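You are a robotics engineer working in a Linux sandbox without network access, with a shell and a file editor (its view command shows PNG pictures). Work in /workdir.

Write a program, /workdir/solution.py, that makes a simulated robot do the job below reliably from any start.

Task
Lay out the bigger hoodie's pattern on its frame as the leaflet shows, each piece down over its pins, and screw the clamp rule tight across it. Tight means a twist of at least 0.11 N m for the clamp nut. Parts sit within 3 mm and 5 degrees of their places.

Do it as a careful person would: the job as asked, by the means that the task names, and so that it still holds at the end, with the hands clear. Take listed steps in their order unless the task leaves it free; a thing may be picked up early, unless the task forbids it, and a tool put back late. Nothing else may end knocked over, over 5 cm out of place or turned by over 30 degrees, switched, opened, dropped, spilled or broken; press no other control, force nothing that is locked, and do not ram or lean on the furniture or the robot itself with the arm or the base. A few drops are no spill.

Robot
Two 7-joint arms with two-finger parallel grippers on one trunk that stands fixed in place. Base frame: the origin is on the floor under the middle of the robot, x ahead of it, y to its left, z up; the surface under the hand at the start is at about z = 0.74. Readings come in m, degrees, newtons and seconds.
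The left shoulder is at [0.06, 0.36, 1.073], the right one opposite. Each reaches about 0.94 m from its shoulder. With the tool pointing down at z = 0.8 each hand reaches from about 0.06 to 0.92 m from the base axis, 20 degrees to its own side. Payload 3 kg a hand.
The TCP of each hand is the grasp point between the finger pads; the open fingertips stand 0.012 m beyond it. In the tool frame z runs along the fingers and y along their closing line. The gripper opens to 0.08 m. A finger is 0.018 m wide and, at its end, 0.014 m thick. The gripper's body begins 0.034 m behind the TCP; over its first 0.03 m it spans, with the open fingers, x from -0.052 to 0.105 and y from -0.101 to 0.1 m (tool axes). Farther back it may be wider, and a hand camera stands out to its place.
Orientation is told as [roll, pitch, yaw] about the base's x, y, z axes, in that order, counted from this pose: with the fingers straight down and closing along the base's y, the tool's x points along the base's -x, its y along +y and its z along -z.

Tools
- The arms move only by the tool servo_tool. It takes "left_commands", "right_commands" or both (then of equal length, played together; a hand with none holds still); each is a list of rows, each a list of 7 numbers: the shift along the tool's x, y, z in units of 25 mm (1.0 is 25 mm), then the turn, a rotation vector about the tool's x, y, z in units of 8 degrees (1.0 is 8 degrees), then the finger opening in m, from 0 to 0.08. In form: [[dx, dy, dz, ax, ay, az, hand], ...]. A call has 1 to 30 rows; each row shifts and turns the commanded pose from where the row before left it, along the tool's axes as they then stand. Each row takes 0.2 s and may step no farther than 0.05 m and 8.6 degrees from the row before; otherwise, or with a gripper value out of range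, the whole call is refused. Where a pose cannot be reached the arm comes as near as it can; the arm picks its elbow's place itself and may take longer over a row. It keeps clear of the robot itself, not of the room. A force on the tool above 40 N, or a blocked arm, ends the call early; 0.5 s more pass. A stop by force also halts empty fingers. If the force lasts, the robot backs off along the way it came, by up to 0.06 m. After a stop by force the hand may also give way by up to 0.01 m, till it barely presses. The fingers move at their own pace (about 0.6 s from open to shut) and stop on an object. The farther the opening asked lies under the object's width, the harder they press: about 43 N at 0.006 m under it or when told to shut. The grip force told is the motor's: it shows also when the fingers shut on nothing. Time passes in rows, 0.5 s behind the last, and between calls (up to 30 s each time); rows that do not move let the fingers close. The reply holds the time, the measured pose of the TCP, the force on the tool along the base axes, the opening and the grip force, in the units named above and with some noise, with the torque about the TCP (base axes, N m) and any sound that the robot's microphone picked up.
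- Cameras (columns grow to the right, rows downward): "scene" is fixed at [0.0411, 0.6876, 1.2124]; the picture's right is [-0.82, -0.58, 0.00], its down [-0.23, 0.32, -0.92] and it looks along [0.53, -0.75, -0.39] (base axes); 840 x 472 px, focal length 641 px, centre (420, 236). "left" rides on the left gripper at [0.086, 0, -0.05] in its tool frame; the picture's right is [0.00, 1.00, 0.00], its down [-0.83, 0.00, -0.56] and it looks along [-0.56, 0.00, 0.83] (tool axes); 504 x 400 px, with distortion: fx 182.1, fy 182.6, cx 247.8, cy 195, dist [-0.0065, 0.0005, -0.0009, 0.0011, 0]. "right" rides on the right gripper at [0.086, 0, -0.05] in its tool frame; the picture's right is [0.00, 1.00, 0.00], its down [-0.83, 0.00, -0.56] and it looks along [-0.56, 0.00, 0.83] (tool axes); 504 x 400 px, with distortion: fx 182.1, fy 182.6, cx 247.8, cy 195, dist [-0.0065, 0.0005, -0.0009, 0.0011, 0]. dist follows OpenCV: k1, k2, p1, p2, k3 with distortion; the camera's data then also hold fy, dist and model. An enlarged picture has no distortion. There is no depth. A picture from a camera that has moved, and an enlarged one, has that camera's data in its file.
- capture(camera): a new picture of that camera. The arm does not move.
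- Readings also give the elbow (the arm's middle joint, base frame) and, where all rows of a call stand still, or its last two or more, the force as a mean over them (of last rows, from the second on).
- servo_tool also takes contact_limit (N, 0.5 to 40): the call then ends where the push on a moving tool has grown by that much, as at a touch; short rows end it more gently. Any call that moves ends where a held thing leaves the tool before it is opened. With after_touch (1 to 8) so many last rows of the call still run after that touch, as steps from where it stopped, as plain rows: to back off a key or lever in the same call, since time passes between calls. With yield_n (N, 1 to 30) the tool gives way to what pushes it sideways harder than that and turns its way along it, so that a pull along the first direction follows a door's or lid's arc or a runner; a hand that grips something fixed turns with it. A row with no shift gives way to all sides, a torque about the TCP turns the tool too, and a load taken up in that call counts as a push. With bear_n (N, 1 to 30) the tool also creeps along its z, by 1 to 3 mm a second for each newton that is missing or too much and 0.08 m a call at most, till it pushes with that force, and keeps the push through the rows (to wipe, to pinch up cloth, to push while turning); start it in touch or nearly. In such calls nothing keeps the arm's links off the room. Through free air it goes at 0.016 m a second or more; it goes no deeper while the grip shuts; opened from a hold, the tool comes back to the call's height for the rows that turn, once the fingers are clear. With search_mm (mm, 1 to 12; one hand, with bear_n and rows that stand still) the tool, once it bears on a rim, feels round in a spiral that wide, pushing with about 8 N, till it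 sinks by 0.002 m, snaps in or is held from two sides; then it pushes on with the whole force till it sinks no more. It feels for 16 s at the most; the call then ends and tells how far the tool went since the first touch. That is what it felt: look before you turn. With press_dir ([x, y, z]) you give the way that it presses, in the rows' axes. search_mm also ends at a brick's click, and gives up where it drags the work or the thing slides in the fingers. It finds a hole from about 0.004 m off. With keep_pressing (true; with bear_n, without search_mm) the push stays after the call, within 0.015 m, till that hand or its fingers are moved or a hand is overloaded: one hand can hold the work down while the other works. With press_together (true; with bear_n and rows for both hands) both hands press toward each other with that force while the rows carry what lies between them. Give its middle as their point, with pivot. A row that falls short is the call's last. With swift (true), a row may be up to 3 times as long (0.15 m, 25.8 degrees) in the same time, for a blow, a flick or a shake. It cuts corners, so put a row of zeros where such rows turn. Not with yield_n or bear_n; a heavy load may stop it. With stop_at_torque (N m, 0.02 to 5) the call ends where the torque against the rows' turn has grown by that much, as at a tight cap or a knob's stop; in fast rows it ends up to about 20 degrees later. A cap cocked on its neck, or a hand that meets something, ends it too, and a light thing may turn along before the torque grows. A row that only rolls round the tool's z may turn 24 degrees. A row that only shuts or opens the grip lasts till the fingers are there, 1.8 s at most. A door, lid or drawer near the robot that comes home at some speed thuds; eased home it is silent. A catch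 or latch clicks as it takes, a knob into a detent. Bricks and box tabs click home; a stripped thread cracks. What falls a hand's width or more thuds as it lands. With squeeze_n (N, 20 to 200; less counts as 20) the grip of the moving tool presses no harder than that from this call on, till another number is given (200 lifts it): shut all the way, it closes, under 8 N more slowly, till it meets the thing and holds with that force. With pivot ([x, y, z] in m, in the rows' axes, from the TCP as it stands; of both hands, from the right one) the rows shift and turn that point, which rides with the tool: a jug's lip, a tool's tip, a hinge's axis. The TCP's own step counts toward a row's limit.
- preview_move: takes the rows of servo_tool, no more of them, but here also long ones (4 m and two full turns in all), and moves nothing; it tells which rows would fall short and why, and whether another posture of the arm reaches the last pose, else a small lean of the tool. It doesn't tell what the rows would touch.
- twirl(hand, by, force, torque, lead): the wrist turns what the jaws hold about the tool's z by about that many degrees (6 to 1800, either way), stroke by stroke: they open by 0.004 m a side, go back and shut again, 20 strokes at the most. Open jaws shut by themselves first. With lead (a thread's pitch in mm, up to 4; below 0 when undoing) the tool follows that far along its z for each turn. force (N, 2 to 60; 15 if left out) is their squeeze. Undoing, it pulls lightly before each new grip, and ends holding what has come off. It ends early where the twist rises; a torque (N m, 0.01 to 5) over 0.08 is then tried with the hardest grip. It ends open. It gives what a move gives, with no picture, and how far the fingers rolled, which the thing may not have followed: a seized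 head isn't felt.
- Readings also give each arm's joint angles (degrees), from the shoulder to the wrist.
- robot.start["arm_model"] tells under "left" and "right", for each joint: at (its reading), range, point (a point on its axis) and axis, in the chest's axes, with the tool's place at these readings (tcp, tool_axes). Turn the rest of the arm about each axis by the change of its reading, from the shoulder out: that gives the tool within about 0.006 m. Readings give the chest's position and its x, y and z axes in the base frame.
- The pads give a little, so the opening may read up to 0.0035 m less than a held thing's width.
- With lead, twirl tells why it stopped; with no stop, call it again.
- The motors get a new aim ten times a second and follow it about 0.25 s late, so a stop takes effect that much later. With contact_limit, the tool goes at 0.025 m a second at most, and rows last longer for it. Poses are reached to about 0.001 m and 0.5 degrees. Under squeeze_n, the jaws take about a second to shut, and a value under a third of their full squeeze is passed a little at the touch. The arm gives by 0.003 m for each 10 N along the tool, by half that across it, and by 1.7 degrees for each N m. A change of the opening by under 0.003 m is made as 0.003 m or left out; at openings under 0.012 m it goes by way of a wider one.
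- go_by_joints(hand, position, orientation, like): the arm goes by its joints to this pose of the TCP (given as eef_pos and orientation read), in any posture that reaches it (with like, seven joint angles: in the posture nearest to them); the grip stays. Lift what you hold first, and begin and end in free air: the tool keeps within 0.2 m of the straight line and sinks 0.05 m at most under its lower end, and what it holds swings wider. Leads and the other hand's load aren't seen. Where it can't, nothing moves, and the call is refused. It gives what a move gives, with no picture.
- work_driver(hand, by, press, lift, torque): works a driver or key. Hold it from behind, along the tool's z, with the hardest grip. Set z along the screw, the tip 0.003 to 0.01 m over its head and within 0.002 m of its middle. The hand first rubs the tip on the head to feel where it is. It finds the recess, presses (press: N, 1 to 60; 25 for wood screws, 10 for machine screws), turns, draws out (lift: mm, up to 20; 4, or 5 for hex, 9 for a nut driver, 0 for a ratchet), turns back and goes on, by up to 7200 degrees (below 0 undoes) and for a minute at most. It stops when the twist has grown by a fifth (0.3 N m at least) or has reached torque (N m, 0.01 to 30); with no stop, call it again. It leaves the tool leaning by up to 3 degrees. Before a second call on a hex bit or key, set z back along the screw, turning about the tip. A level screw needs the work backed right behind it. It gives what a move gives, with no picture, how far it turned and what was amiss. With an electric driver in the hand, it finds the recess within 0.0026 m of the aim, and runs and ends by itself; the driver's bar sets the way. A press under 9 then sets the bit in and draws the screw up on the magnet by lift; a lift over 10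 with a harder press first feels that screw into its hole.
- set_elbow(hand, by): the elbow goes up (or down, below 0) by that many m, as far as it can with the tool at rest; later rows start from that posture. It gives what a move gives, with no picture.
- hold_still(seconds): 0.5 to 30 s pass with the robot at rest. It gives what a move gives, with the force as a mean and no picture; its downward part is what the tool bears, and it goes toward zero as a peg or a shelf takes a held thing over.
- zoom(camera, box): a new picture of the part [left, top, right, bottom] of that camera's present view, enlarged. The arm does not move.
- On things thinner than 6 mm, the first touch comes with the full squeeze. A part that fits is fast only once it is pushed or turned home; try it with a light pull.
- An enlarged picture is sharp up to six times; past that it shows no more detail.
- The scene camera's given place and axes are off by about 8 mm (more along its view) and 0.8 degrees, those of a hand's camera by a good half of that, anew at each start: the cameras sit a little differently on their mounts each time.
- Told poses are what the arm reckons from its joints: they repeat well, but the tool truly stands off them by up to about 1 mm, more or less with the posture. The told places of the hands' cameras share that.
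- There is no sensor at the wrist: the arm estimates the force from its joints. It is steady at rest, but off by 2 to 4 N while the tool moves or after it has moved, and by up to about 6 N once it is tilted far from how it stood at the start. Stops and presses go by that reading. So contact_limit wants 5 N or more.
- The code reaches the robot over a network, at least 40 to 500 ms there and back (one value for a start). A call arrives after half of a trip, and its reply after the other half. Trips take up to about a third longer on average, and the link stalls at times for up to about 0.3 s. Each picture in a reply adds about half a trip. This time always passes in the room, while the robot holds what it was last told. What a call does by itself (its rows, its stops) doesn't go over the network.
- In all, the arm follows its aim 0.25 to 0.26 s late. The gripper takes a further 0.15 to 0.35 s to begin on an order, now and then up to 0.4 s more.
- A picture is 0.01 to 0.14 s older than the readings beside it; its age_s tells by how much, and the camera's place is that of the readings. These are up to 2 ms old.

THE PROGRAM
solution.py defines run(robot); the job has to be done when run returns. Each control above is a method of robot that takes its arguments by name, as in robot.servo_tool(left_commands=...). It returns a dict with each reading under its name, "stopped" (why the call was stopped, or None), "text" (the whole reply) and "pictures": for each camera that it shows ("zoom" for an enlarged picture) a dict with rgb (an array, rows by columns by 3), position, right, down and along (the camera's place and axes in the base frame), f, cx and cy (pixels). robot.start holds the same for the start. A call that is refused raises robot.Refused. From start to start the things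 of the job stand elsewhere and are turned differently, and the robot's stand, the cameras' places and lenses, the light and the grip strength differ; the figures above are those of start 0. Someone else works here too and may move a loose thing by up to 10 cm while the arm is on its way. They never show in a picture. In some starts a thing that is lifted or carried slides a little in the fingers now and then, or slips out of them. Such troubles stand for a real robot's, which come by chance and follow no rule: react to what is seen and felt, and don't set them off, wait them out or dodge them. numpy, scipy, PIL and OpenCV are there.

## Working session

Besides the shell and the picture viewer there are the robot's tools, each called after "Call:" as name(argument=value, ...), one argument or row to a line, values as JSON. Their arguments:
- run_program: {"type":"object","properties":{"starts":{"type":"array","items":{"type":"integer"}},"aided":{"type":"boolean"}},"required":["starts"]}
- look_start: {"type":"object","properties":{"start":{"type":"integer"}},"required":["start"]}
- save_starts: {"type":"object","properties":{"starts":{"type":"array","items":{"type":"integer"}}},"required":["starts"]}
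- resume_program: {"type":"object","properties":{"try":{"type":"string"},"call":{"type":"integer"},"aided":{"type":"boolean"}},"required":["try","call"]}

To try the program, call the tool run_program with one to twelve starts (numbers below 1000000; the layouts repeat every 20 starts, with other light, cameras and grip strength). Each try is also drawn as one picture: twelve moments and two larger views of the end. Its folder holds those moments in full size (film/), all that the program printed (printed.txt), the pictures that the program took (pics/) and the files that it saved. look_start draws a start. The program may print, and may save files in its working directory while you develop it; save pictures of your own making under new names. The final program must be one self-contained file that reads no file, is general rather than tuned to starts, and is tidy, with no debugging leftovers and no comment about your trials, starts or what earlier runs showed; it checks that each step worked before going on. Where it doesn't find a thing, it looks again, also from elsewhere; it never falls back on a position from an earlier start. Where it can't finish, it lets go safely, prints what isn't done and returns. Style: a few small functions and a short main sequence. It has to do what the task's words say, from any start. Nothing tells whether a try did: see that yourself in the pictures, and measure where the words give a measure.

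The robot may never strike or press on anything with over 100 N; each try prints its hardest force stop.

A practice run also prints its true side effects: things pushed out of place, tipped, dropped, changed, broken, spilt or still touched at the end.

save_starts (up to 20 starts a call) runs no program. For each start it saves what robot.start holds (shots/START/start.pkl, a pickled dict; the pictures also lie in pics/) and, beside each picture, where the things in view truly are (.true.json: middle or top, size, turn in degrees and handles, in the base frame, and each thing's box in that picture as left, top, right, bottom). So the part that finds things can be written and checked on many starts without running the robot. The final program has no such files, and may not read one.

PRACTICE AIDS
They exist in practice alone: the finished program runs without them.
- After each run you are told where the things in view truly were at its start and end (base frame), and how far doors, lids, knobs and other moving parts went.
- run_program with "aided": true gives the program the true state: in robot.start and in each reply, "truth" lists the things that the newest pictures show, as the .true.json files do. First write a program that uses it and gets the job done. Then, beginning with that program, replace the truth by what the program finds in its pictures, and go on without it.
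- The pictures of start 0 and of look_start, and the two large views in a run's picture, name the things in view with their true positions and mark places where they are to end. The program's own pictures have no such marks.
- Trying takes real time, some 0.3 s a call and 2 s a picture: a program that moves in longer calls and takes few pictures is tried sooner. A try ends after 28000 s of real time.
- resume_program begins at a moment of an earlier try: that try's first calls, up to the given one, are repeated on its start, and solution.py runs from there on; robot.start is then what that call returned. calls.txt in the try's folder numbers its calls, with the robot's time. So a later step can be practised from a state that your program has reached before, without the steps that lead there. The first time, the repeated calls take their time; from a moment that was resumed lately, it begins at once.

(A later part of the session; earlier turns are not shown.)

Call:
run_program(
  starts=[100,102,103,104,105,106,108,110,112,114,117,119],
)

```text
start 100: the program ran to its end; ended at 1456 s after 819 calls; force stops 0; side effects: none; picture: runs/039_start100/film.png
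truly, at the start (base frame, m): front piece middle [0.5, 0.265, 0.76], turned -86.0 degrees; front piece middle [0.68, -0.255, 0.76], turned -93.0 degrees; yoke piece middle [0.71, -0.34, 0.76], turned -78.0 degrees; yoke piece middle [0.62, 0.175, 0.76], turned -98.0 degrees; side panel middle [0.51, 0.195, 0.76], turned -93.0 degrees; side panel middle [0.464, -0.389, 0.76], turned 142.0 degrees; sleeve piece middle [0.51, -0.255, 0.76], turned -87.0 degrees; sleeve piece middle [0.63, 0.265, 0.76], turned -94.0 degrees; cuff piece middle [0.581, 0.368, 0.751], turned -159.0 degrees; cuff piece middle [0.585, -0.34, 0.76], turned -104.0 degrees; hood half middle [0.705, 0.185, 0.76], turned -75.0 degrees; hood half middle [0.595, -0.265, 0.76], turned -110.0 degrees; centre strip middle [0.5, -0.312, 0.76], turned -90.0 degrees; neck insert middle [0.647, -0.34, 0.76], turned -65.0 degrees; hood gusset middle [0.51, 0.15, 0.76], turned -85.0 degrees; hem band middle [0.476, -0.102, 0.76], turned -90.0 degrees
truly, at the end (base frame, m): front piece middle [0.582, -0.075, 0.774], turned -90.0 degrees; front piece middle [0.581, -0.004, 0.774], turned -90.0 degrees; yoke piece middle [0.651, -0.075, 0.774], turned -90.0 degrees; yoke piece middle [0.651, -0.004, 0.774], turned -90.0 degrees; side panel middle [0.582, 0.032, 0.774], turned -90.0 degrees; side panel middle [0.581, -0.112, 0.774], turned -90.0 degrees; sleeve piece middle [0.606, -0.144, 0.774], turned -90.0 degrees; sleeve piece middle [0.606, 0.065, 0.774], turned -90.0 degrees; cuff piece middle [0.544, 0.065, 0.774], turned 90.0 degrees; cuff piece middle [0.545, -0.145, 0.774], turned -89.0 degrees; hood half middle [0.7, -0.071, 0.774], turned -90.0 degrees; hood half middle [0.7, -0.008,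 0.774], turned -90.0 degrees; centre strip middle [0.582, -0.04, 0.774], turned -90.0 degrees; neck insert middle [0.651, -0.04, 0.774], turned -90.0 degrees; hood gusset middle [0.7, -0.039, 0.774], turned -90.0 degrees; hem band middle [0.525, -0.04, 0.774], turned -90.0 degrees
Done: the pattern is laid out and the clamp rule is screwed tight.

start 102: the program ran to its end; ended at 1411 s after 798 calls; force stops 0; side effects: none; picture: runs/039_start102/film.png
truly, at the start (base frame, m): front piece middle [0.4, 0.215, 0.76], turned -86.0 degrees; front piece middle [0.58, -0.305, 0.76], turned -93.0 degrees; yoke piece middle [0.621, -0.379, 0.76], turned -5.0 degrees; yoke piece middle [0.52, 0.125, 0.76], turned -98.0 degrees; side panel middle [0.489, 0.346, 0.751], turned -25.0 degrees; side panel middle [0.582, -0.514, 0.751], turned -162.0 degrees; sleeve piece middle [0.41, -0.305, 0.76], turned -87.0 degrees; sleeve piece middle [0.53, 0.215, 0.76], turned -94.0 degrees; cuff piece middle [0.619, 0.248, 0.76], turned 22.0 degrees; cuff piece middle [0.485, -0.39, 0.76], turned -104.0 degrees; hood half middle [0.605, 0.135, 0.76], turned -75.0 degrees; hood half middle [0.495, -0.315, 0.76], turned -110.0 degrees; centre strip middle [0.4, -0.362, 0.76], turned -90.0 degrees; neck insert middle [0.547, -0.39, 0.76], turned -65.0 degrees; hood gusset middle [0.41, 0.1, 0.76], turned -85.0 degrees; hem band middle [0.376, -0.152, 0.76], turned -90.0 degrees
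truly, at the end (base frame, m): front piece middle [0.481, -0.125, 0.774], turned -90.0 degrees; front piece middle [0.481, -0.054, 0.774], turned -90.0 degrees; yoke piece middle [0.551, -0.125, 0.774], turned -90.0 degrees; yoke piece middle [0.55, -0.054, 0.774], turned -90.0 degrees; side panel middle [0.481, -0.018, 0.774], turned -90.0 degrees; side panel middle [0.481, -0.161, 0.774], turned -90.0 degrees; sleeve piece middle [0.505, -0.194, 0.774], turned -90.0 degrees; sleeve piece middle [0.505, 0.015, 0.774], turned -89.0 degrees; cuff piece middle [0.444, 0.016, 0.774], turned -90.0 degrees; cuff piece middle [0.445, -0.195, 0.774], turned -90.0 degrees; hood half middle [0.6, -0.12, 0.774], turned -90.0 degrees; hood half middle [0.6, -0.058, 0.774], turned -90.0 degrees; centre strip middle [0.481, -0.089, 0.774], turned -90.0 degrees; neck insert middle [0.551, -0.09, 0.774], turned -89.0 degrees; hood gusset middle [0.6, -0.09, 0.774], turned -90.0 degrees; hem band middle [0.424, -0.09, 0.774], turned -90.0 degrees
Done: the pattern is laid out and the clamp rule is screwed tight.

start 103: the program ran to its end; ended at 1530 s after 862 calls; force stops 0; side effects: none; picture: runs/039_start103/film.png
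truly, at the start (base frame, m): front piece middle [0.45, 0.215, 0.76], turned -86.0 degrees; front piece middle [0.63, -0.305, 0.76], turned -93.0 degrees; yoke piece middle [0.66, -0.39, 0.76], turned -78.0 degrees; yoke piece middle [0.57, 0.125, 0.76], turned -98.0 degrees; side panel middle [0.46, 0.145, 0.76], turned -93.0 degrees; side panel middle [0.467, -0.499, 0.751], turned 131.0 degrees; sleeve piece middle [0.46, -0.305, 0.76], turned -87.0 degrees; sleeve piece middle [0.58, 0.215, 0.76], turned -94.0 degrees; cuff piece middle [0.722, 0.168, 0.76], turned -108.0 degrees; cuff piece middle [0.535, -0.39, 0.76], turned -104.0 degrees; hood half middle [0.655, 0.135, 0.76], turned -75.0 degrees; hood half middle [0.545, -0.315, 0.76], turned -110.0 degrees; centre strip middle [0.45, -0.362, 0.76], turned -90.0 degrees; neck insert middle [0.597, -0.39, 0.76], turned -65.0 degrees; hood gusset middle [0.492, 0.104, 0.76], turned 84.0 degrees; hem band middle [0.426, -0.152, 0.76], turned -90.0 degrees
truly, at the end (base frame, m): front piece middle [0.531, -0.126, 0.774], turned -90.0 degrees; front piece middle [0.531, -0.055, 0.774], turned -90.0 degrees; yoke piece middle [0.6, -0.126, 0.774], turned -91.0 degrees; yoke piece middle [0.601, -0.055, 0.774], turned -90.0 degrees; side panel middle [0.531, -0.018, 0.774], turned -90.0 degrees; side panel middle [0.53, -0.162, 0.774], turned -90.0 degrees; sleeve piece middle [0.554, -0.195, 0.774], turned -90.0 degrees; sleeve piece middle [0.555, 0.015, 0.774], turned -90.0 degrees; cuff piece middle [0.494, 0.016, 0.774], turned -90.0 degrees; cuff piece middle [0.493, -0.195, 0.774], turned -90.0 degrees; hood half middle [0.65, -0.121, 0.774], turned -90.0 degrees; hood half middle [0.649, -0.059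, 0.774], turned -90.0 degrees; centre strip middle [0.531, -0.09, 0.774], turned -90.0 degrees; neck insert middle [0.6, -0.09, 0.774], turned -90.0 degrees; hood gusset middle [0.65, -0.09, 0.774], turned 90.0 degrees; hem band middle [0.474, -0.09, 0.774], turned -90.0 degrees
Done: the pattern is laid out and the clamp rule is screwed tight.

start 104: the program ran to its end; ended at 1359 s after 874 calls; force stops 0; side effects: none; picture: runs/039_start104/film.png
truly, at the start (base frame, m): front piece middle [0.45, 0.265, 0.76], turned -86.0 degrees; front piece middle [0.63, -0.255, 0.76], turned -93.0 degrees; yoke piece middle [0.66, -0.34, 0.76], turned -78.0 degrees; yoke piece middle [0.556, 0.165, 0.76], turned 12.0 degrees; side panel middle [0.46, 0.195, 0.76], turned -93.0 degrees; side panel middle [0.49, -0.462, 0.751], turned -36.0 degrees; sleeve piece middle [0.46, -0.255, 0.76], turned -87.0 degrees; sleeve piece middle [0.58, 0.265, 0.76], turned -94.0 degrees; cuff piece middle [0.746, 0.292, 0.76], turned -90.0 degrees; cuff piece middle [0.535, -0.34, 0.76], turned -104.0 degrees; hood half middle [0.655, 0.185, 0.76], turned -75.0 degrees; hood half middle [0.545, -0.265, 0.76], turned -110.0 degrees; centre strip middle [0.45, -0.312, 0.76], turned -90.0 degrees; neck insert middle [0.597, -0.34, 0.76], turned -65.0 degrees; hood gusset middle [0.46, 0.15, 0.76], turned -85.0 degrees; hem band middle [0.426, -0.102, 0.76], turned -90.0 degrees
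truly, at the end (base frame, m): front piece middle [0.531, -0.076, 0.774], turned -90.0 degrees; front piece middle [0.531, -0.004, 0.774], turned -90.0 degrees; yoke piece middle [0.601, -0.075, 0.774], turned -90.0 degrees; yoke piece middle [0.601, -0.005, 0.774], turned -90.0 degrees; side panel middle [0.531, 0.032, 0.774], turned -90.0 degrees; side panel middle [0.531, -0.112, 0.774], turned -90.0 degrees; sleeve piece middle [0.555, -0.145, 0.774], turned -90.0 degrees; sleeve piece middle [0.555, 0.065, 0.774], turned -90.0 degrees; cuff piece middle [0.494, 0.065, 0.774], turned -90.0 degrees; cuff piece middle [0.494, -0.145, 0.774], turned -89.0 degrees; hood half middle [0.65, -0.071, 0.774], turned -91.0 degrees; hood half middle [0.65, -0.009, 0.774], turned -90.0 degrees; centre strip middle [0.531, -0.04, 0.774], turned -90.0 degrees; neck insert middle [0.6, -0.04, 0.774], turned -90.0 degrees; hood gusset middle [0.649, -0.04, 0.774], turned -90.0 degrees; hem band middle [0.474, -0.04, 0.774], turned -90.0 degrees
Done: the pattern is laid out and the clamp rule is screwed tight.

start 105: the program ran to its end; ended at 1385 s after 885 calls; force stops 0; side effects: none; picture: runs/039_start105/film.png
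truly, at the start (base frame, m): front piece middle [0.35, 0.265, 0.76], turned -86.0 degrees; front piece middle [0.53, -0.255, 0.76], turned -93.0 degrees; yoke piece middle [0.56, -0.34, 0.76], turned -78.0 degrees; yoke piece middle [0.47, 0.175, 0.76], turned -98.0 degrees; side panel middle [0.36, 0.195, 0.76], turned -93.0 degrees; side panel middle [0.424, -0.467, 0.751], turned -111.0 degrees; sleeve piece middle [0.36, -0.255, 0.76], turned -87.0 degrees; sleeve piece middle [0.48, 0.265, 0.76], turned -94.0 degrees; cuff piece middle [0.582, 0.384, 0.751], turned -179.0 degrees; cuff piece middle [0.435, -0.34, 0.76], turned -104.0 degrees; hood half middle [0.555, 0.185, 0.76], turned -75.0 degrees; hood half middle [0.445, -0.265, 0.76], turned -110.0 degrees; centre strip middle [0.35, -0.312, 0.76], turned -90.0 degrees; neck insert middle [0.497, -0.34, 0.76], turned -65.0 degrees; hood gusset middle [0.386, 0.149, 0.76], turned 71.0 degrees; hem band middle [0.326, -0.102, 0.76], turned -90.0 degrees
truly, at the end (base frame, m): front piece middle [0.43, -0.075, 0.774], turned -90.0 degrees; front piece middle [0.43, -0.004, 0.774], turned -90.0 degrees; yoke piece middle [0.499, -0.075, 0.774], turned -90.0 degrees; yoke piece middle [0.499, -0.004, 0.774], turned -90.0 degrees; side panel middle [0.43, 0.032, 0.774], turned -90.0 degrees; side panel middle [0.43, -0.11, 0.774], turned -90.0 degrees; sleeve piece middle [0.454, -0.144, 0.774], turned -90.0 degrees; sleeve piece middle [0.454, 0.065, 0.774], turned -90.0 degrees; cuff piece middle [0.393, 0.066, 0.774], turned 90.0 degrees; cuff piece middle [0.392, -0.144, 0.774], turned -90.0 degrees; hood half middle [0.548, -0.07, 0.774], turned -90.0 degrees; hood half middle [0.548, -0.008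, 0.774], turned -90.0 degrees; centre strip middle [0.43, -0.039, 0.774], turned -90.0 degrees; neck insert middle [0.499, -0.039, 0.774], turned -90.0 degrees; hood gusset middle [0.548, -0.039, 0.774], turned 90.0 degrees; hem band middle [0.373, -0.039, 0.774], turned -90.0 degrees
Done: the pattern is laid out and the clamp rule is screwed tight.

start 106: the program ran to its end; ended at 1682 s after 890 calls; force stops 0; side effects: none; picture: runs/039_start106/film.png
truly, at the start (base frame, m): front piece middle [0.35, 0.265, 0.76], turned -86.0 degrees; front piece middle [0.53, -0.255, 0.76], turned -93.0 degrees; yoke piece middle [0.56, -0.34, 0.76], turned -78.0 degrees; yoke piece middle [0.47, 0.175, 0.76], turned -98.0 degrees; side panel middle [0.477, 0.381, 0.751], turned 98.0 degrees; side panel middle [0.318, -0.443, 0.751], turned -48.0 degrees; sleeve piece middle [0.36, -0.255, 0.76], turned -87.0 degrees; sleeve piece middle [0.48, 0.265, 0.76], turned -94.0 degrees; cuff piece middle [0.626, 0.239, 0.76], turned 61.0 degrees; cuff piece middle [0.435, -0.34, 0.76], turned -104.0 degrees; hood half middle [0.555, 0.185, 0.76], turned -75.0 degrees; hood half middle [0.445, -0.265, 0.76], turned -110.0 degrees; centre strip middle [0.35, -0.312, 0.76], turned -90.0 degrees; neck insert middle [0.497, -0.34, 0.76], turned -65.0 degrees; hood gusset middle [0.328, 0.048, 0.76], turned -165.0 degrees; hem band middle [0.326, -0.102, 0.76], turned -90.0 degrees
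truly, at the end (base frame, m): front piece middle [0.432, -0.076, 0.774], turned -90.0 degrees; front piece middle [0.431, -0.004, 0.774], turned -89.0 degrees; yoke piece middle [0.501, -0.075, 0.774], turned -90.0 degrees; yoke piece middle [0.5, -0.004, 0.774], turned -89.0 degrees; side panel middle [0.431, 0.032, 0.774], turned -90.0 degrees; side panel middle [0.432, -0.111, 0.774], turned -89.0 degrees; sleeve piece middle [0.456, -0.145, 0.774], turned -90.0 degrees; sleeve piece middle [0.454, 0.065, 0.774], turned -89.0 degrees; cuff piece middle [0.394, 0.064, 0.774], turned 91.0 degrees; cuff piece middle [0.394, -0.145, 0.774], turned -89.0 degrees; hood half middle [0.55, -0.07, 0.774], turned -90.0 degrees; hood half middle [0.55, -0.009, 0.774], turned -90.0 degrees; centre strip middle [0.431, -0.04, 0.774], turned -90.0 degrees; neck insert middle [0.501, -0.04, 0.774], turned -89.0 degrees; hood gusset middle [0.549, -0.04, 0.774], turned 90.0 degrees; hem band middle [0.374, -0.04, 0.774], turned -90.0 degrees
Done: the pattern is laid out and the clamp rule is screwed tight.

start 108: the program ran to its end; ended at 1982 s after 1198 calls; force stops 0; side effects: none; picture: runs/039_start108/film.png
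truly, at the start (base frame, m): front piece middle [0.35, 0.265, 0.76], turned -86.0 degrees; front piece middle [0.53, -0.255, 0.76], turned -93.0 degrees; yoke piece middle [0.56, -0.34, 0.76], turned -78.0 degrees; yoke piece middle [0.426, 0.153, 0.76], turned -5.0 degrees; side panel middle [0.493, 0.374, 0.751], turned -73.0 degrees; side panel middle [0.402, -0.418, 0.757], turned 129.0 degrees; sleeve piece middle [0.36, -0.255, 0.76], turned -87.0 degrees; sleeve piece middle [0.48, 0.265, 0.76], turned -94.0 degrees; cuff piece middle [0.612, 0.298, 0.76], turned -24.0 degrees; cuff piece middle [0.435, -0.34, 0.76], turned -104.0 degrees; hood half middle [0.555, 0.185, 0.76], turned -75.0 degrees; hood half middle [0.445, -0.265, 0.76], turned -110.0 degrees; centre strip middle [0.35, -0.312, 0.76], turned -90.0 degrees; neck insert middle [0.497, -0.34, 0.76], turned -65.0 degrees; hood gusset middle [0.315, 0.184, 0.76], turned 154.0 degrees; hem band middle [0.326, -0.102, 0.76], turned -90.0 degrees
truly, at the end (base frame, m): front piece middle [0.43, -0.076, 0.774], turned -90.0 degrees; front piece middle [0.43, -0.004, 0.774], turned -90.0 degrees; yoke piece middle [0.5, -0.075, 0.774], turned -90.0 degrees; yoke piece middle [0.5, -0.004, 0.774], turned -89.0 degrees; side panel middle [0.43, 0.032, 0.774], turned -90.0 degrees; side panel middle [0.431, -0.111, 0.774], turned -90.0 degrees; sleeve piece middle [0.455, -0.145, 0.774], turned -90.0 degrees; sleeve piece middle [0.454, 0.065, 0.774], turned -90.0 degrees; cuff piece middle [0.393, 0.064, 0.774], turned -90.0 degrees; cuff piece middle [0.394, -0.145, 0.774], turned -90.0 degrees; hood half middle [0.549, -0.071, 0.774], turned -90.0 degrees; hood half middle [0.549, -0.008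, 0.774], turned -89.0 degrees; centre strip middle [0.43, -0.04, 0.774], turned -90.0 degrees; neck insert middle [0.5, -0.04, 0.774], turned -89.0 degrees; hood gusset middle [0.549, -0.04, 0.774], turned 90.0 degrees; hem band middle [0.373, -0.04, 0.774], turned -90.0 degrees
Done: the pattern is laid out and the clamp rule is screwed tight.

start 110: the program ran to its end; ended at 1520 s after 771 calls; force stops 0; side effects: none; picture: runs/039_start110/film.png
truly, at the start (base frame, m): front piece middle [0.5, 0.215, 0.76], turned -86.0 degrees; front piece middle [0.68, -0.305, 0.76], turned -93.0 degrees; yoke piece middle [0.71, -0.39, 0.76], turned -78.0 degrees; yoke piece middle [0.62, 0.125, 0.76], turned -98.0 degrees; side panel middle [0.635, 0.356, 0.751], turned -96.0 degrees; side panel middle [0.548, -0.484, 0.756], turned -164.0 degrees; sleeve piece middle [0.51, -0.305, 0.76], turned -87.0 degrees; sleeve piece middle [0.63, 0.215, 0.76], turned -94.0 degrees; cuff piece middle [0.674, 0.283, 0.751], turned 163.0 degrees; cuff piece middle [0.585, -0.39, 0.76], turned -104.0 degrees; hood half middle [0.705, 0.135, 0.76], turned -75.0 degrees; hood half middle [0.595, -0.315, 0.76], turned -110.0 degrees; centre strip middle [0.5, -0.362, 0.76], turned -90.0 degrees; neck insert middle [0.647, -0.39, 0.76], turned -65.0 degrees; hood gusset middle [0.51, 0.1, 0.76], turned -85.0 degrees; hem band middle [0.476, -0.152, 0.76], turned -90.0 degrees
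truly, at the end (base frame, m): front piece middle [0.581, -0.125, 0.774], turned -90.0 degrees; front piece middle [0.581, -0.054, 0.774], turned -90.0 degrees; yoke piece middle [0.65, -0.125, 0.774], turned -90.0 degrees; yoke piece middle [0.65, -0.054, 0.774], turned -90.0 degrees; side panel middle [0.58, -0.018, 0.774], turned -90.0 degrees; side panel middle [0.581, -0.161, 0.774], turned -90.0 degrees; sleeve piece middle [0.605, -0.194, 0.774], turned -90.0 degrees; sleeve piece middle [0.604, 0.015, 0.774], turned -90.0 degrees; cuff piece middle [0.543, 0.015, 0.774], turned -90.0 degrees; cuff piece middle [0.544, -0.195, 0.774], turned -89.0 degrees; hood half middle [0.699, -0.12, 0.774], turned -90.0 degrees; hood half middle [0.699, -0.058, 0.774], turned -90.0 degrees; centre strip middle [0.58, -0.09, 0.774], turned -89.0 degrees; neck insert middle [0.65, -0.089, 0.774], turned -89.0 degrees; hood gusset middle [0.699, -0.089, 0.774], turned -90.0 degrees; hem band middle [0.524, -0.09, 0.774], turned -90.0 degrees
Done: the pattern is laid out and the clamp rule is screwed tight.

start 112: the program ran to its end; ended at 1584 s after 1055 calls; force stops 0; side effects: none; picture: runs/039_start112/film.png
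truly, at the start (base frame, m): front piece middle [0.55, 0.315, 0.76], turned -86.0 degrees; front piece middle [0.73, -0.205, 0.76], turned -93.0 degrees; yoke piece middle [0.76, -0.29, 0.76], turned -78.0 degrees; yoke piece middle [0.67, 0.225, 0.76], turned -98.0 degrees; side panel middle [0.784, 0.364, 0.76], turned 173.0 degrees; side panel middle [0.513, -0.367, 0.756], turned -120.0 degrees; sleeve piece middle [0.56, -0.205, 0.76], turned -87.0 degrees; sleeve piece middle [0.68, 0.315, 0.76], turned -94.0 degrees; cuff piece middle [0.637, 0.432, 0.751], turned 96.0 degrees; cuff piece middle [0.635, -0.29, 0.76], turned -104.0 degrees; hood half middle [0.755, 0.235, 0.76], turned -75.0 degrees; hood half middle [0.645, -0.215, 0.76], turned -110.0 degrees; centre strip middle [0.55, -0.262, 0.76], turned -90.0 degrees; neck insert middle [0.697, -0.29, 0.76], turned -65.0 degrees; hood gusset middle [0.537, 0.239, 0.76], turned -61.0 degrees; hem band middle [0.526, -0.052, 0.76], turned -90.0 degrees
truly, at the end (base frame, m): front piece middle [0.634, -0.027, 0.774], turned -89.0 degrees; front piece middle [0.632, 0.044, 0.774], turned -89.0 degrees; yoke piece middle [0.703, -0.026, 0.774], turned -89.0 degrees; yoke piece middle [0.702, 0.045, 0.774], turned -88.0 degrees; side panel middle [0.632, 0.079, 0.774], turned -89.0 degrees; side panel middle [0.635, -0.063, 0.774], turned -89.0 degrees; sleeve piece middle [0.659, -0.096, 0.774], turned -88.0 degrees; sleeve piece middle [0.655, 0.113, 0.774], turned -89.0 degrees; cuff piece middle [0.594, 0.113, 0.774], turned 91.0 degrees; cuff piece middle [0.598, -0.097, 0.774], turned 91.0 degrees; hood half middle [0.752, -0.02, 0.774], turned -89.0 degrees; hood half middle [0.751, 0.042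, 0.774], turned -89.0 degrees; centre strip middle [0.633, 0.009, 0.774], turned -88.0 degrees; neck insert middle [0.702, 0.01, 0.774], turned -89.0 degrees; hood gusset middle [0.751, 0.011, 0.774], turned -89.0 degrees; hem band middle [0.576, 0.007, 0.774], turned -89.0 degrees
Done: the pattern is laid out and the clamp rule is screwed tight.

start 114: the program ran to its end; ended at 1388 s after 884 calls; force stops 0; side effects: none; picture: runs/039_start114/film.png
truly, at the start (base frame, m): front piece middle [0.35, 0.365, 0.76], turned -86.0 degrees; front piece middle [0.53, -0.155, 0.76], turned -93.0 degrees; yoke piece middle [0.579, -0.248, 0.76], turned 117.0 degrees; yoke piece middle [0.47, 0.275, 0.76], turned -98.0 degrees; side panel middle [0.36, 0.295, 0.76], turned -93.0 degrees; side panel middle [0.323, -0.32, 0.751], turned -65.0 degrees; sleeve piece middle [0.36, -0.155, 0.76], turned -87.0 degrees; sleeve piece middle [0.48, 0.365, 0.76], turned -94.0 degrees; cuff piece middle [0.554, 0.471, 0.751], turned -26.0 degrees; cuff piece middle [0.435, -0.24, 0.76], turned -104.0 degrees; hood half middle [0.555, 0.285, 0.76], turned -75.0 degrees; hood half middle [0.445, -0.165, 0.76], turned -110.0 degrees; centre strip middle [0.35, -0.212, 0.76], turned -90.0 degrees; neck insert middle [0.497, -0.24, 0.76], turned -65.0 degrees; hood gusset middle [0.36, 0.25, 0.76], turned -85.0 degrees; hem band middle [0.326, -0.002, 0.76], turned -90.0 degrees
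truly, at the end (base frame, m): front piece middle [0.429, 0.024, 0.774], turned -90.0 degrees; front piece middle [0.429, 0.095, 0.774], turned -90.0 degrees; yoke piece middle [0.499, 0.024, 0.774], turned -90.0 degrees; yoke piece middle [0.498, 0.096, 0.774], turned -89.0 degrees; side panel middle [0.429, 0.131, 0.774], turned -90.0 degrees; side panel middle [0.429, -0.012, 0.774], turned -90.0 degrees; sleeve piece middle [0.454, -0.045, 0.774], turned -90.0 degrees; sleeve piece middle [0.453, 0.164, 0.774], turned -90.0 degrees; cuff piece middle [0.392, 0.164, 0.774], turned -90.0 degrees; cuff piece middle [0.392, -0.046, 0.774], turned -90.0 degrees; hood half middle [0.548, 0.029, 0.774], turned -90.0 degrees; hood half middle [0.548, 0.091, 0.774], turned -89.0 degrees; centre strip middle [0.429, 0.06, 0.774], turned -89.0 degrees; neck insert middle [0.499, 0.06, 0.774], turned -89.0 degrees; hood gusset middle [0.548, 0.06, 0.774], turned -90.0 degrees; hem band middle [0.372, 0.059, 0.774], turned -90.0 degrees
Done: the pattern is laid out and the clamp rule is screwed tight.

start 117: the program ran to its end; ended at 1570 s after 905 calls; force stops 0; side effects: none; picture: runs/039_start117/film.png
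truly, at the start (base frame, m): front piece middle [0.45, 0.215, 0.76], turned -86.0 degrees; front piece middle [0.63, -0.305, 0.76], turned -93.0 degrees; yoke piece middle [0.66, -0.39, 0.76], turned -78.0 degrees; yoke piece middle [0.57, 0.125, 0.76], turned -98.0 degrees; side panel middle [0.642, 0.323, 0.751], turned 72.0 degrees; side panel middle [0.481, -0.483, 0.756], turned -173.0 degrees; sleeve piece middle [0.408, -0.291, 0.76], turned 93.0 degrees; sleeve piece middle [0.58, 0.215, 0.76], turned -94.0 degrees; cuff piece middle [0.742, 0.188, 0.76], turned 41.0 degrees; cuff piece middle [0.535, -0.39, 0.76], turned -104.0 degrees; hood half middle [0.655, 0.135, 0.76], turned -75.0 degrees; hood half middle [0.545, -0.315, 0.76], turned -110.0 degrees; centre strip middle [0.45, -0.362, 0.76], turned -90.0 degrees; neck insert middle [0.597, -0.39, 0.76], turned -65.0 degrees; hood gusset middle [0.424, 0.004, 0.76], turned 177.0 degrees; hem band middle [0.426, -0.152, 0.76], turned -90.0 degrees
truly, at the end (base frame, m): front piece middle [0.53, -0.126, 0.774], turned -90.0 degrees; front piece middle [0.529, -0.055, 0.774], turned -90.0 degrees; yoke piece middle [0.599, -0.126, 0.774], turned -90.0 degrees; yoke piece middle [0.598, -0.055, 0.774], turned -90.0 degrees; side panel middle [0.529, -0.019, 0.774], turned -90.0 degrees; side panel middle [0.53, -0.162, 0.774], turned -90.0 degrees; sleeve piece middle [0.553, -0.195, 0.774], turned -90.0 degrees; sleeve piece middle [0.553, 0.014, 0.774], turned -90.0 degrees; cuff piece middle [0.492, 0.014, 0.774], turned 89.0 degrees; cuff piece middle [0.492, -0.196, 0.774], turned -90.0 degrees; hood half middle [0.648, -0.122, 0.774], turned -90.0 degrees; hood half middle [0.648, -0.059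, 0.774], turned -90.0 degrees; centre strip middle [0.53, -0.091, 0.774], turned -90.0 degrees; neck insert middle [0.599, -0.091, 0.774], turned -90.0 degrees; hood gusset middle [0.648, -0.09, 0.774], turned 90.0 degrees; hem band middle [0.472, -0.091, 0.774], turned -90.0 degrees
Done: the pattern is laid out and the clamp rule is screwed tight.

start 119: the program ran to its end; ended at 1459 s after 865 calls; force stops 0; side effects: none; picture: runs/039_start119/film.png
truly, at the start (base frame, m): front piece middle [0.5, 0.265, 0.76], turned -86.0 degrees; front piece middle [0.68, -0.255, 0.76], turned -93.0 degrees; yoke piece middle [0.71, -0.34, 0.76], turned -78.0 degrees; yoke piece middle [0.62, 0.175, 0.76], turned -98.0 degrees; side panel middle [0.414, 0.191, 0.756], turned -179.0 degrees; side panel middle [0.478, -0.394, 0.76], turned 26.0 degrees; sleeve piece middle [0.51, -0.255, 0.76], turned -87.0 degrees; sleeve piece middle [0.63, 0.265, 0.76], turned -94.0 degrees; cuff piece middle [0.715, 0.353, 0.751], turned -14.0 degrees; cuff piece middle [0.585, -0.34, 0.76], turned -104.0 degrees; hood half middle [0.705, 0.185, 0.76], turned -75.0 degrees; hood half middle [0.595, -0.265, 0.76], turned -110.0 degrees; centre strip middle [0.5, -0.312, 0.76], turned -90.0 degrees; neck insert middle [0.647, -0.34, 0.76], turned -65.0 degrees; hood gusset middle [0.475, 0.168, 0.76], turned 37.0 degrees; hem band middle [0.476, -0.102, 0.76], turned -90.0 degrees
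truly, at the end (base frame, m): front piece middle [0.582, -0.076, 0.774], turned -90.0 degrees; front piece middle [0.582, -0.005, 0.774], turned -90.0 degrees; yoke piece middle [0.651, -0.076, 0.774], turned -90.0 degrees; yoke piece middle [0.651, -0.005, 0.774], turned -90.0 degrees; side panel middle [0.581, 0.032, 0.774], turned -90.0 degrees; side panel middle [0.582, -0.111, 0.774], turned -90.0 degrees; sleeve piece middle [0.605, -0.145, 0.774], turned -90.0 degrees; sleeve piece middle [0.606, 0.065, 0.774], turned -90.0 degrees; cuff piece middle [0.545, 0.065, 0.774], turned -90.0 degrees; cuff piece middle [0.545, -0.145, 0.774], turned -89.0 degrees; hood half middle [0.7, -0.071, 0.774], turned -90.0 degrees; hood half middle [0.7, -0.009, 0.774], turned -89.0 degrees; centre strip middle [0.582, -0.04, 0.774], turned -90.0 degrees; neck insert middle [0.651, -0.04, 0.774], turned -89.0 degrees; hood gusset middle [0.7, -0.04, 0.774], turned 90.0 degrees; hem band middle [0.525, -0.04, 0.774], turned -90.0 degrees
Done: the pattern is laid out and the clamp rule is screwed tight.
```

```bash
cd /workdir && md5sum solution.py tmp/final_039.py runs/039_start100/solution.py; ls runs/039_start108 runs/039_start108/pics | head -16; cut -d' ' -f4- runs/039_start108/calls.txt | sort | uniq -c | sort -rn | head; cat $(ls runs/039_start108/pics/*zoom.json | tail -1) | head -c 700; echo; python3 - <<'E'
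import cv2,glob,numpy as np
ims=[]
for r in sorted(glob.glob('runs/039_*')):
    P=sorted(glob.glob(r+'/pics/*_zoom.png'),key=lambda p:int(p.split('/')[-1].split('_')[0]))
    im=cv2.imread(P[-10]); cv2.putText(im,r[-3:],(8,28),0,0.9,(0,0,255),2); ims.append(cv2.resize(im,(480,380)))
cv2.imwrite('tmp/a.png',np.vstack([np.hstack(ims[i:i+4]) for i in range(0,12,4)]))
E
```

```text
6a6e8aaf572bc695873765d96277e69e  solution.py
6a6e8aaf572bc695873765d96277e69e  tmp/final_039.py
6a6e8aaf572bc695873765d96277e69e  runs/039_start100/solution.py
runs/039_start108:
calls.txt
film
film.png
pics
printed.txt
solution.py

runs/039_start108/pics:
000_left.json
000_left.png
000_right.json
000_right.png
000_scene.json
000_scene.png
004_zoom.json
    598 servo_tool
    398 zoom
    194 preview_move
      7 twirl
      1 go_by_joints
{"position": [0.4444, 0.0586, 1.0426], "right": [-0.0032, 1.0, 0.0035], "down": [0.8269, 0.0007, 0.5624], "along": [0.5624, 0.0047, -0.8269], "f": 575.8, "cx": 326.4, "cy": 265.5, "age_s": 0.043}
```

View /workdir/tmp/a.png

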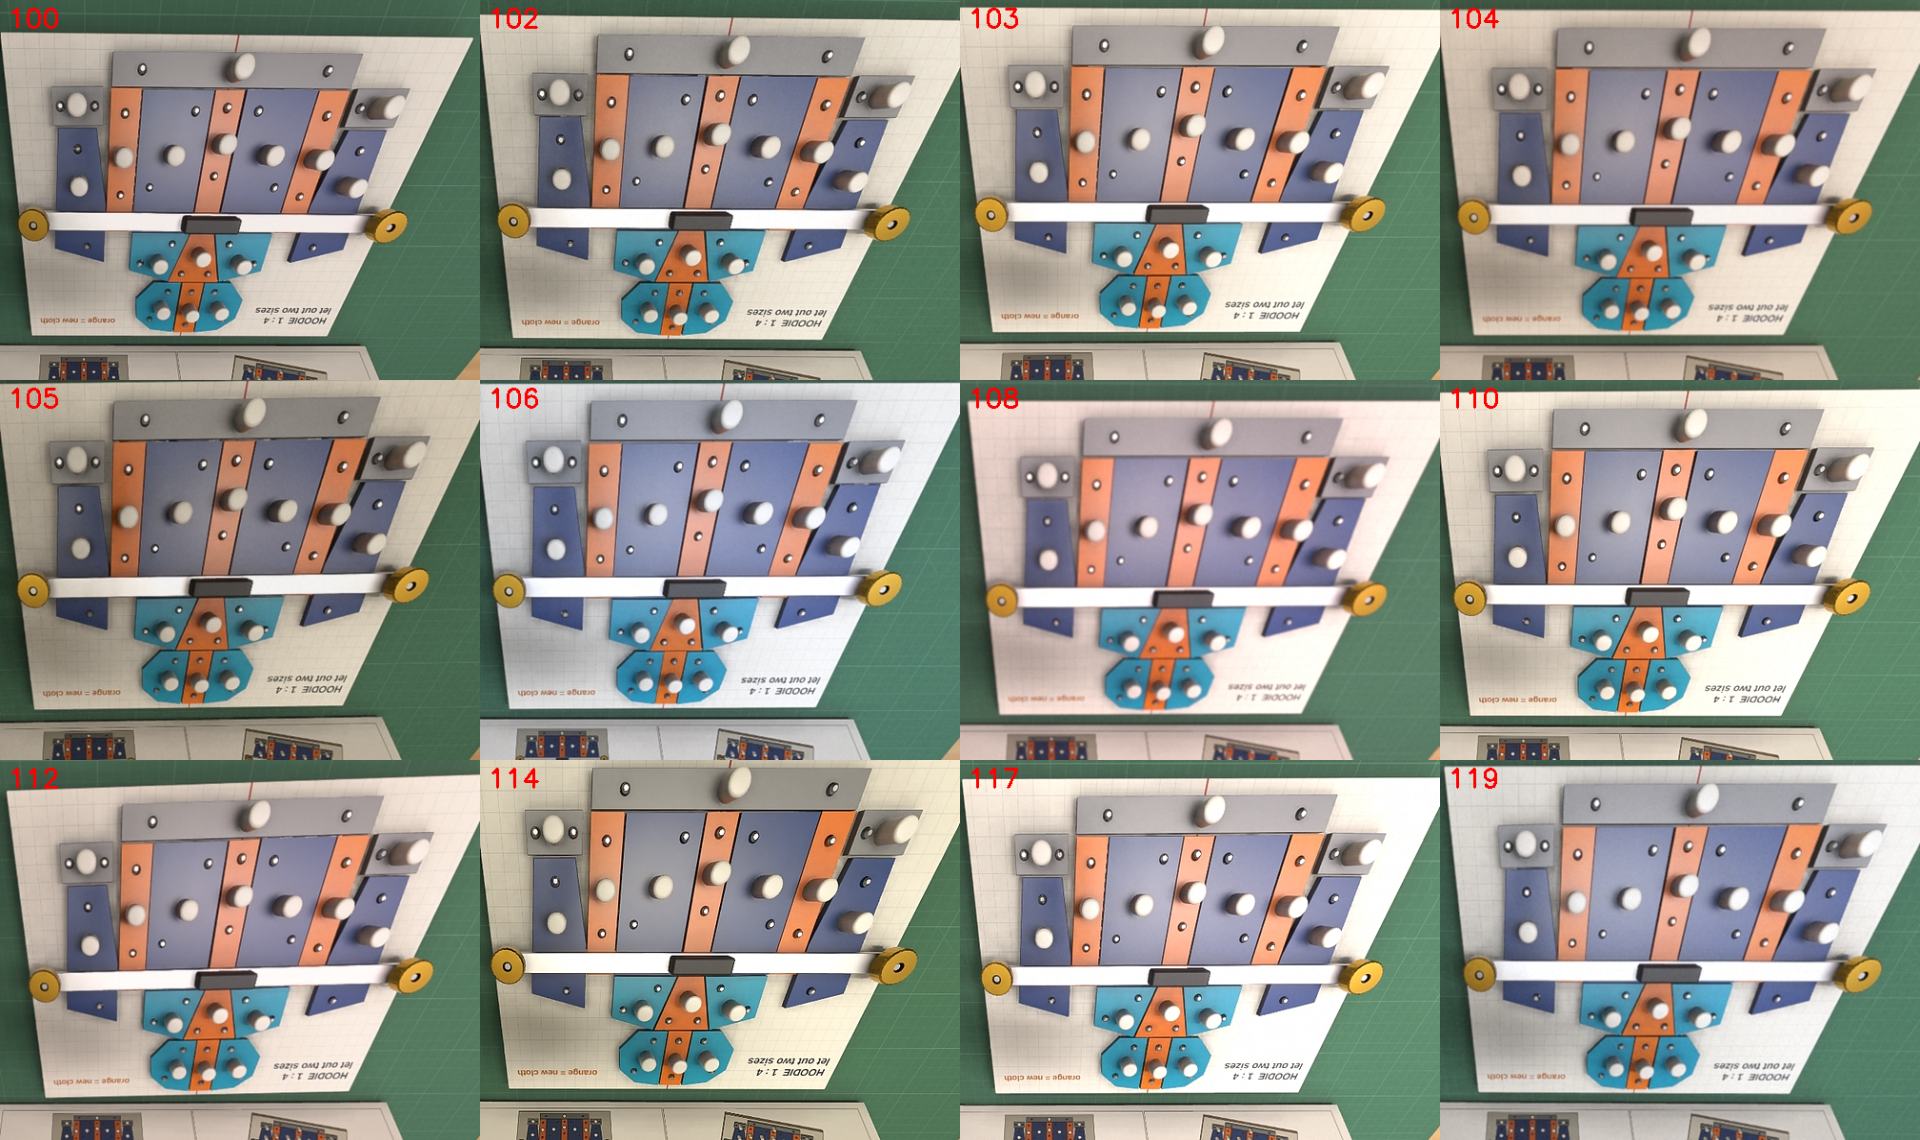

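```bash
cd /workdir && md5sum solution.py tmp/final_039.py && ls runs | tail -20 && for d in runs/039_*; do echo "$d $(wc -l < $d/calls.txt) printed: $(tr '\n' '|' < $d/printed.txt | cut -c1-300)"; done; ls runs/039_start108; head -30 runs/039_start108/calls.txt
```

```text
6a6e8aaf572bc695873765d96277e69e  solution.py
6a6e8aaf572bc695873765d96277e69e  tmp/final_039.py
037_start72
037_start73
037_start74
037_start75
037_start76
037_start77
037_start78
038_start73
039_start100
039_start102
039_start103
039_start104
039_start105
039_start106
039_start108
039_start110
039_start112
039_start114
039_start117
039_start119
runs/039_start100 819 printed: Done: the pattern is laid out and the clamp rule is screwed tight.|
runs/039_start102 798 printed: Done: the pattern is laid out and the clamp rule is screwed tight.|
runs/039_start103 862 printed: Done: the pattern is laid out and the clamp rule is screwed tight.|
runs/039_start104 874 printed: Done: the pattern is laid out and the clamp rule is screwed tight.|
runs/039_start105 885 printed: Done: the pattern is laid out and the clamp rule is screwed tight.|
runs/039_start106 890 printed: Done: the pattern is laid out and the clamp rule is screwed tight.|
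runs/039_start108 1198 printed: Done: the pattern is laid out and the clamp rule is screwed tight.|
runs/039_start110 771 printed: Done: the pattern is laid out and the clamp rule is screwed tight.|
runs/039_start112 1055 printed: Done: the pattern is laid out and the clamp rule is screwed tight.|
runs/039_start114 884 printed: Done: the pattern is laid out and the clamp rule is screwed tight.|
runs/039_start117 905 printed: Done: the pattern is laid out and the clamp rule is screwed tight.|
runs/039_start119 865 printed: Done: the pattern is laid out and the clamp rule is screwed tight.|
calls.txt
film
film.png
pics
printed.txt
solution.py
1 3.3 s servo_tool
2 5.8 s servo_tool
3 6.2 s zoom
4 7.0 s zoom
5 9.6 s servo_tool
6 9.9 s zoom
7 13.4 s servo_tool
8 13.8 s zoom
9 18.6 s servo_tool
10 19.1 s zoom
11 21.9 s servo_tool
12 22.4 s zoom
13 25.1 s servo_tool
14 25.4 s zoom
15 29.9 s servo_tool
16 33.4 s servo_tool
17 33.8 s zoom
18 34.6 s zoom
19 36.9 s servo_tool
20 37.3 s zoom
21 40.7 s servo_tool
22 41.1 s zoom
23 46.0 s servo_tool
24 46.3 s zoom
25 49.1 s servo_tool
26 49.5 s zoom
27 52.3 s servo_tool
28 52.6 s zoom
29 56.2 s servo_tool
30 56.5 s zoom
```

```bash
cd /workdir && wc -l solution.py && grep -n "^def \|^class \|^    def " solution.py
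```

```text
1253 solution.py
43:class Stuck(Exception):
49:def pose(position=(0, 0, 0), angles=(0, 0, 0)):
59:def twist(x):
65:def untwist(T):
69:def carry(T, points):
73:def raised(T, by):
77:def lowest(T, points):
81:def tilt_of(T):
85:def yaw_of(T):
89:def within(A, B, mm, degrees):
94:def layer(outline, z):
98:def rectangle(x, y):
102:def block(xs, ys, zs):
106:def lathe(middle, *profile, sides=24):
112:class Solid:
115:    def __init__(self, points, planes=None):
120:    def distances(self, points):
123:    def gap(self, other):
127:def placed(T, solids):
132:def prism(outline, bottom, top):
136:def hidden(eye, points, solids):
147:def gaps(solids, obstacles):
157:class Hold:
164:class Model:
167:    def __init__(self, name, shapes, solids, face=0.0, symmetry=360, holds=()):
177:def twins(model, T):
182:def plate(name, outline, holes, bore, thick, handle, *rest):
188:def face_holds(outline, thick, aside):
199:def piece(name, side):
211:def frame_model():
220:def rule_model():
228:def nut_model():
236:def leaflet_steps():
257:def hand_solids(opening):
270:def camera_pose(picture):
275:class View:
278:    def __init__(self, picture, correction, blockers):
285:    def project(self, points):
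289:    def covers(self, pixels):
292:    def pixels_per_mm(self, points):
295:    def slid(self, T, by):
300:    def shows(self, T, expected, mm, degrees):
305:    def hull(self, points):
308:    def contrast(self, points):
314:    def explain(self, points, inside=False):
321:    def from_above(self, middle, cells, cell):
329:def outlines(model, T, eye, project, spacing):
352:def nearest_edges(view, pixels, normals, reach, pale=False):
369:def matches(model, T, view, reach, outer):
393:def fit(model, guess, views, doubt, reach_mm=2.5, camera_doubt=(1e-4, 1e-4), outer=False):
421:def best_fit(model, guesses, views, doubt, reaches=(2.5,)):
426:def fit_either_way_up(model, guesses, views, doubt):
433:def edge_maps(view, middle, cells, cell):
444:def clutter(view, middle, half, least, cell=2 * MM):
454:def search(model, view, middle, half, turns, cell=2 * MM):
460:    def on_grid(points):
480:def turns_of(model, askew=False):
494:def likeliest(models, view, place, askew):
507:def distinct(candidates, count):
517:def credit(model, T, views):
522:def patch(views, middle, colour, cell=2 * MM, cells=700):
536:class Arm:
539:    def __init__(self, robot, side):
554:    def note(self, reply):
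558:    def angles(self, T):
564:    def strain(self, T):
573:    def rows(self, goals, step, turn=7.5):
584:    def reaches(self, goals):
587:    def play(self, rows, **options):
591:    def move(self, *goals, step=0.04, **options):
599:    def settle(self, goal, **options):
608:    def unwind(self):
620:    def feel_down(self):
625:    def twirl(self, turns):
634:    def set_opening(self, opening):
638:    def solids(self):
641:    def points(self):
646:    def look(self, middle, radius, blockers=()):
666:class Part:
670:    def solids(self):
673:    def explain(self, view):
678:class Bench:
681:    def __init__(self, robot):
689:    def on_frame(self, but=None):
692:    def parts(self, but=None):
695:    def solids(self, but=None):
698:    def obstacles(self, but=None):
701:    def floors(self, points):
706:    def clearance(self, model, T):
710:    def route(self, arm, goal):
719:    def park(self, arm):
723:    def reset(self, arm):
727:    def make_room(self, arm):
730:    def travel(self, arm, goal):
739:    def station(self, arm, position, yaw=0):
743:    def overlook(self, spot, shift=(0, 0), yaw=0):
751:    def peer(self, arm, view, spot, radius):
758:    def track_frame(self, arm, held=()):
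768:    def find_frame(self, arm):
779:    def check_frame(self):
784:    def calibrate(self, arm):
803:    def set_site(self):
807:    def map_ground(self):
824:    def survey(self):
838:    def look_for_new(self, arm, spot, radius, foot):
847:    def fits_in(self, model, T):
853:    def identify(self, arm, view, place, models, askew, demand):
868:    def find(self, wanted, near=None):
894:    def find_again(self, part, around=0.0):
900:    def track(self, arm, part, earlier=None):
915:    def still_seated(self, arm, part):
921:    def inspect(self, steps):
938:class Plan:
947:def grips(hold, leans=(0,), depth=6):
953:def backed(T, by):
957:def crowding(bench, T, opening, obstacles):
965:def first_reachable(bench, plans):
978:def free_grips(bench, part, hold, failed, **options):
988:def righted(model, held):
999:def plan_laying(bench, part, seat, failed):
1010:def plan_shifting(bench, part, failed):
1023:def pick(bench, arm, part, hold, grip):
1044:def holds(arm):
1048:def measure_load(arm):
1062:def let_go(arm):
1071:def align(bench, arm, target, tolerance):
1084:def put(bench, arm, seat):
1086:    def above_seat():
1104:def free_spots(bench, things, near):
1112:def set_aside(bench, arm):
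1129:def carry_out(bench, part, plan):
1145:def lay(bench, step):
1168:def lay_out(bench, steps):
1181:def measure_nut(bench, arm, nut):
1195:def turn_nut(bench, nut, gap=None):
1216:def clamp(bench):
1229:def withdraw(bench):
1239:def run(robot):
```

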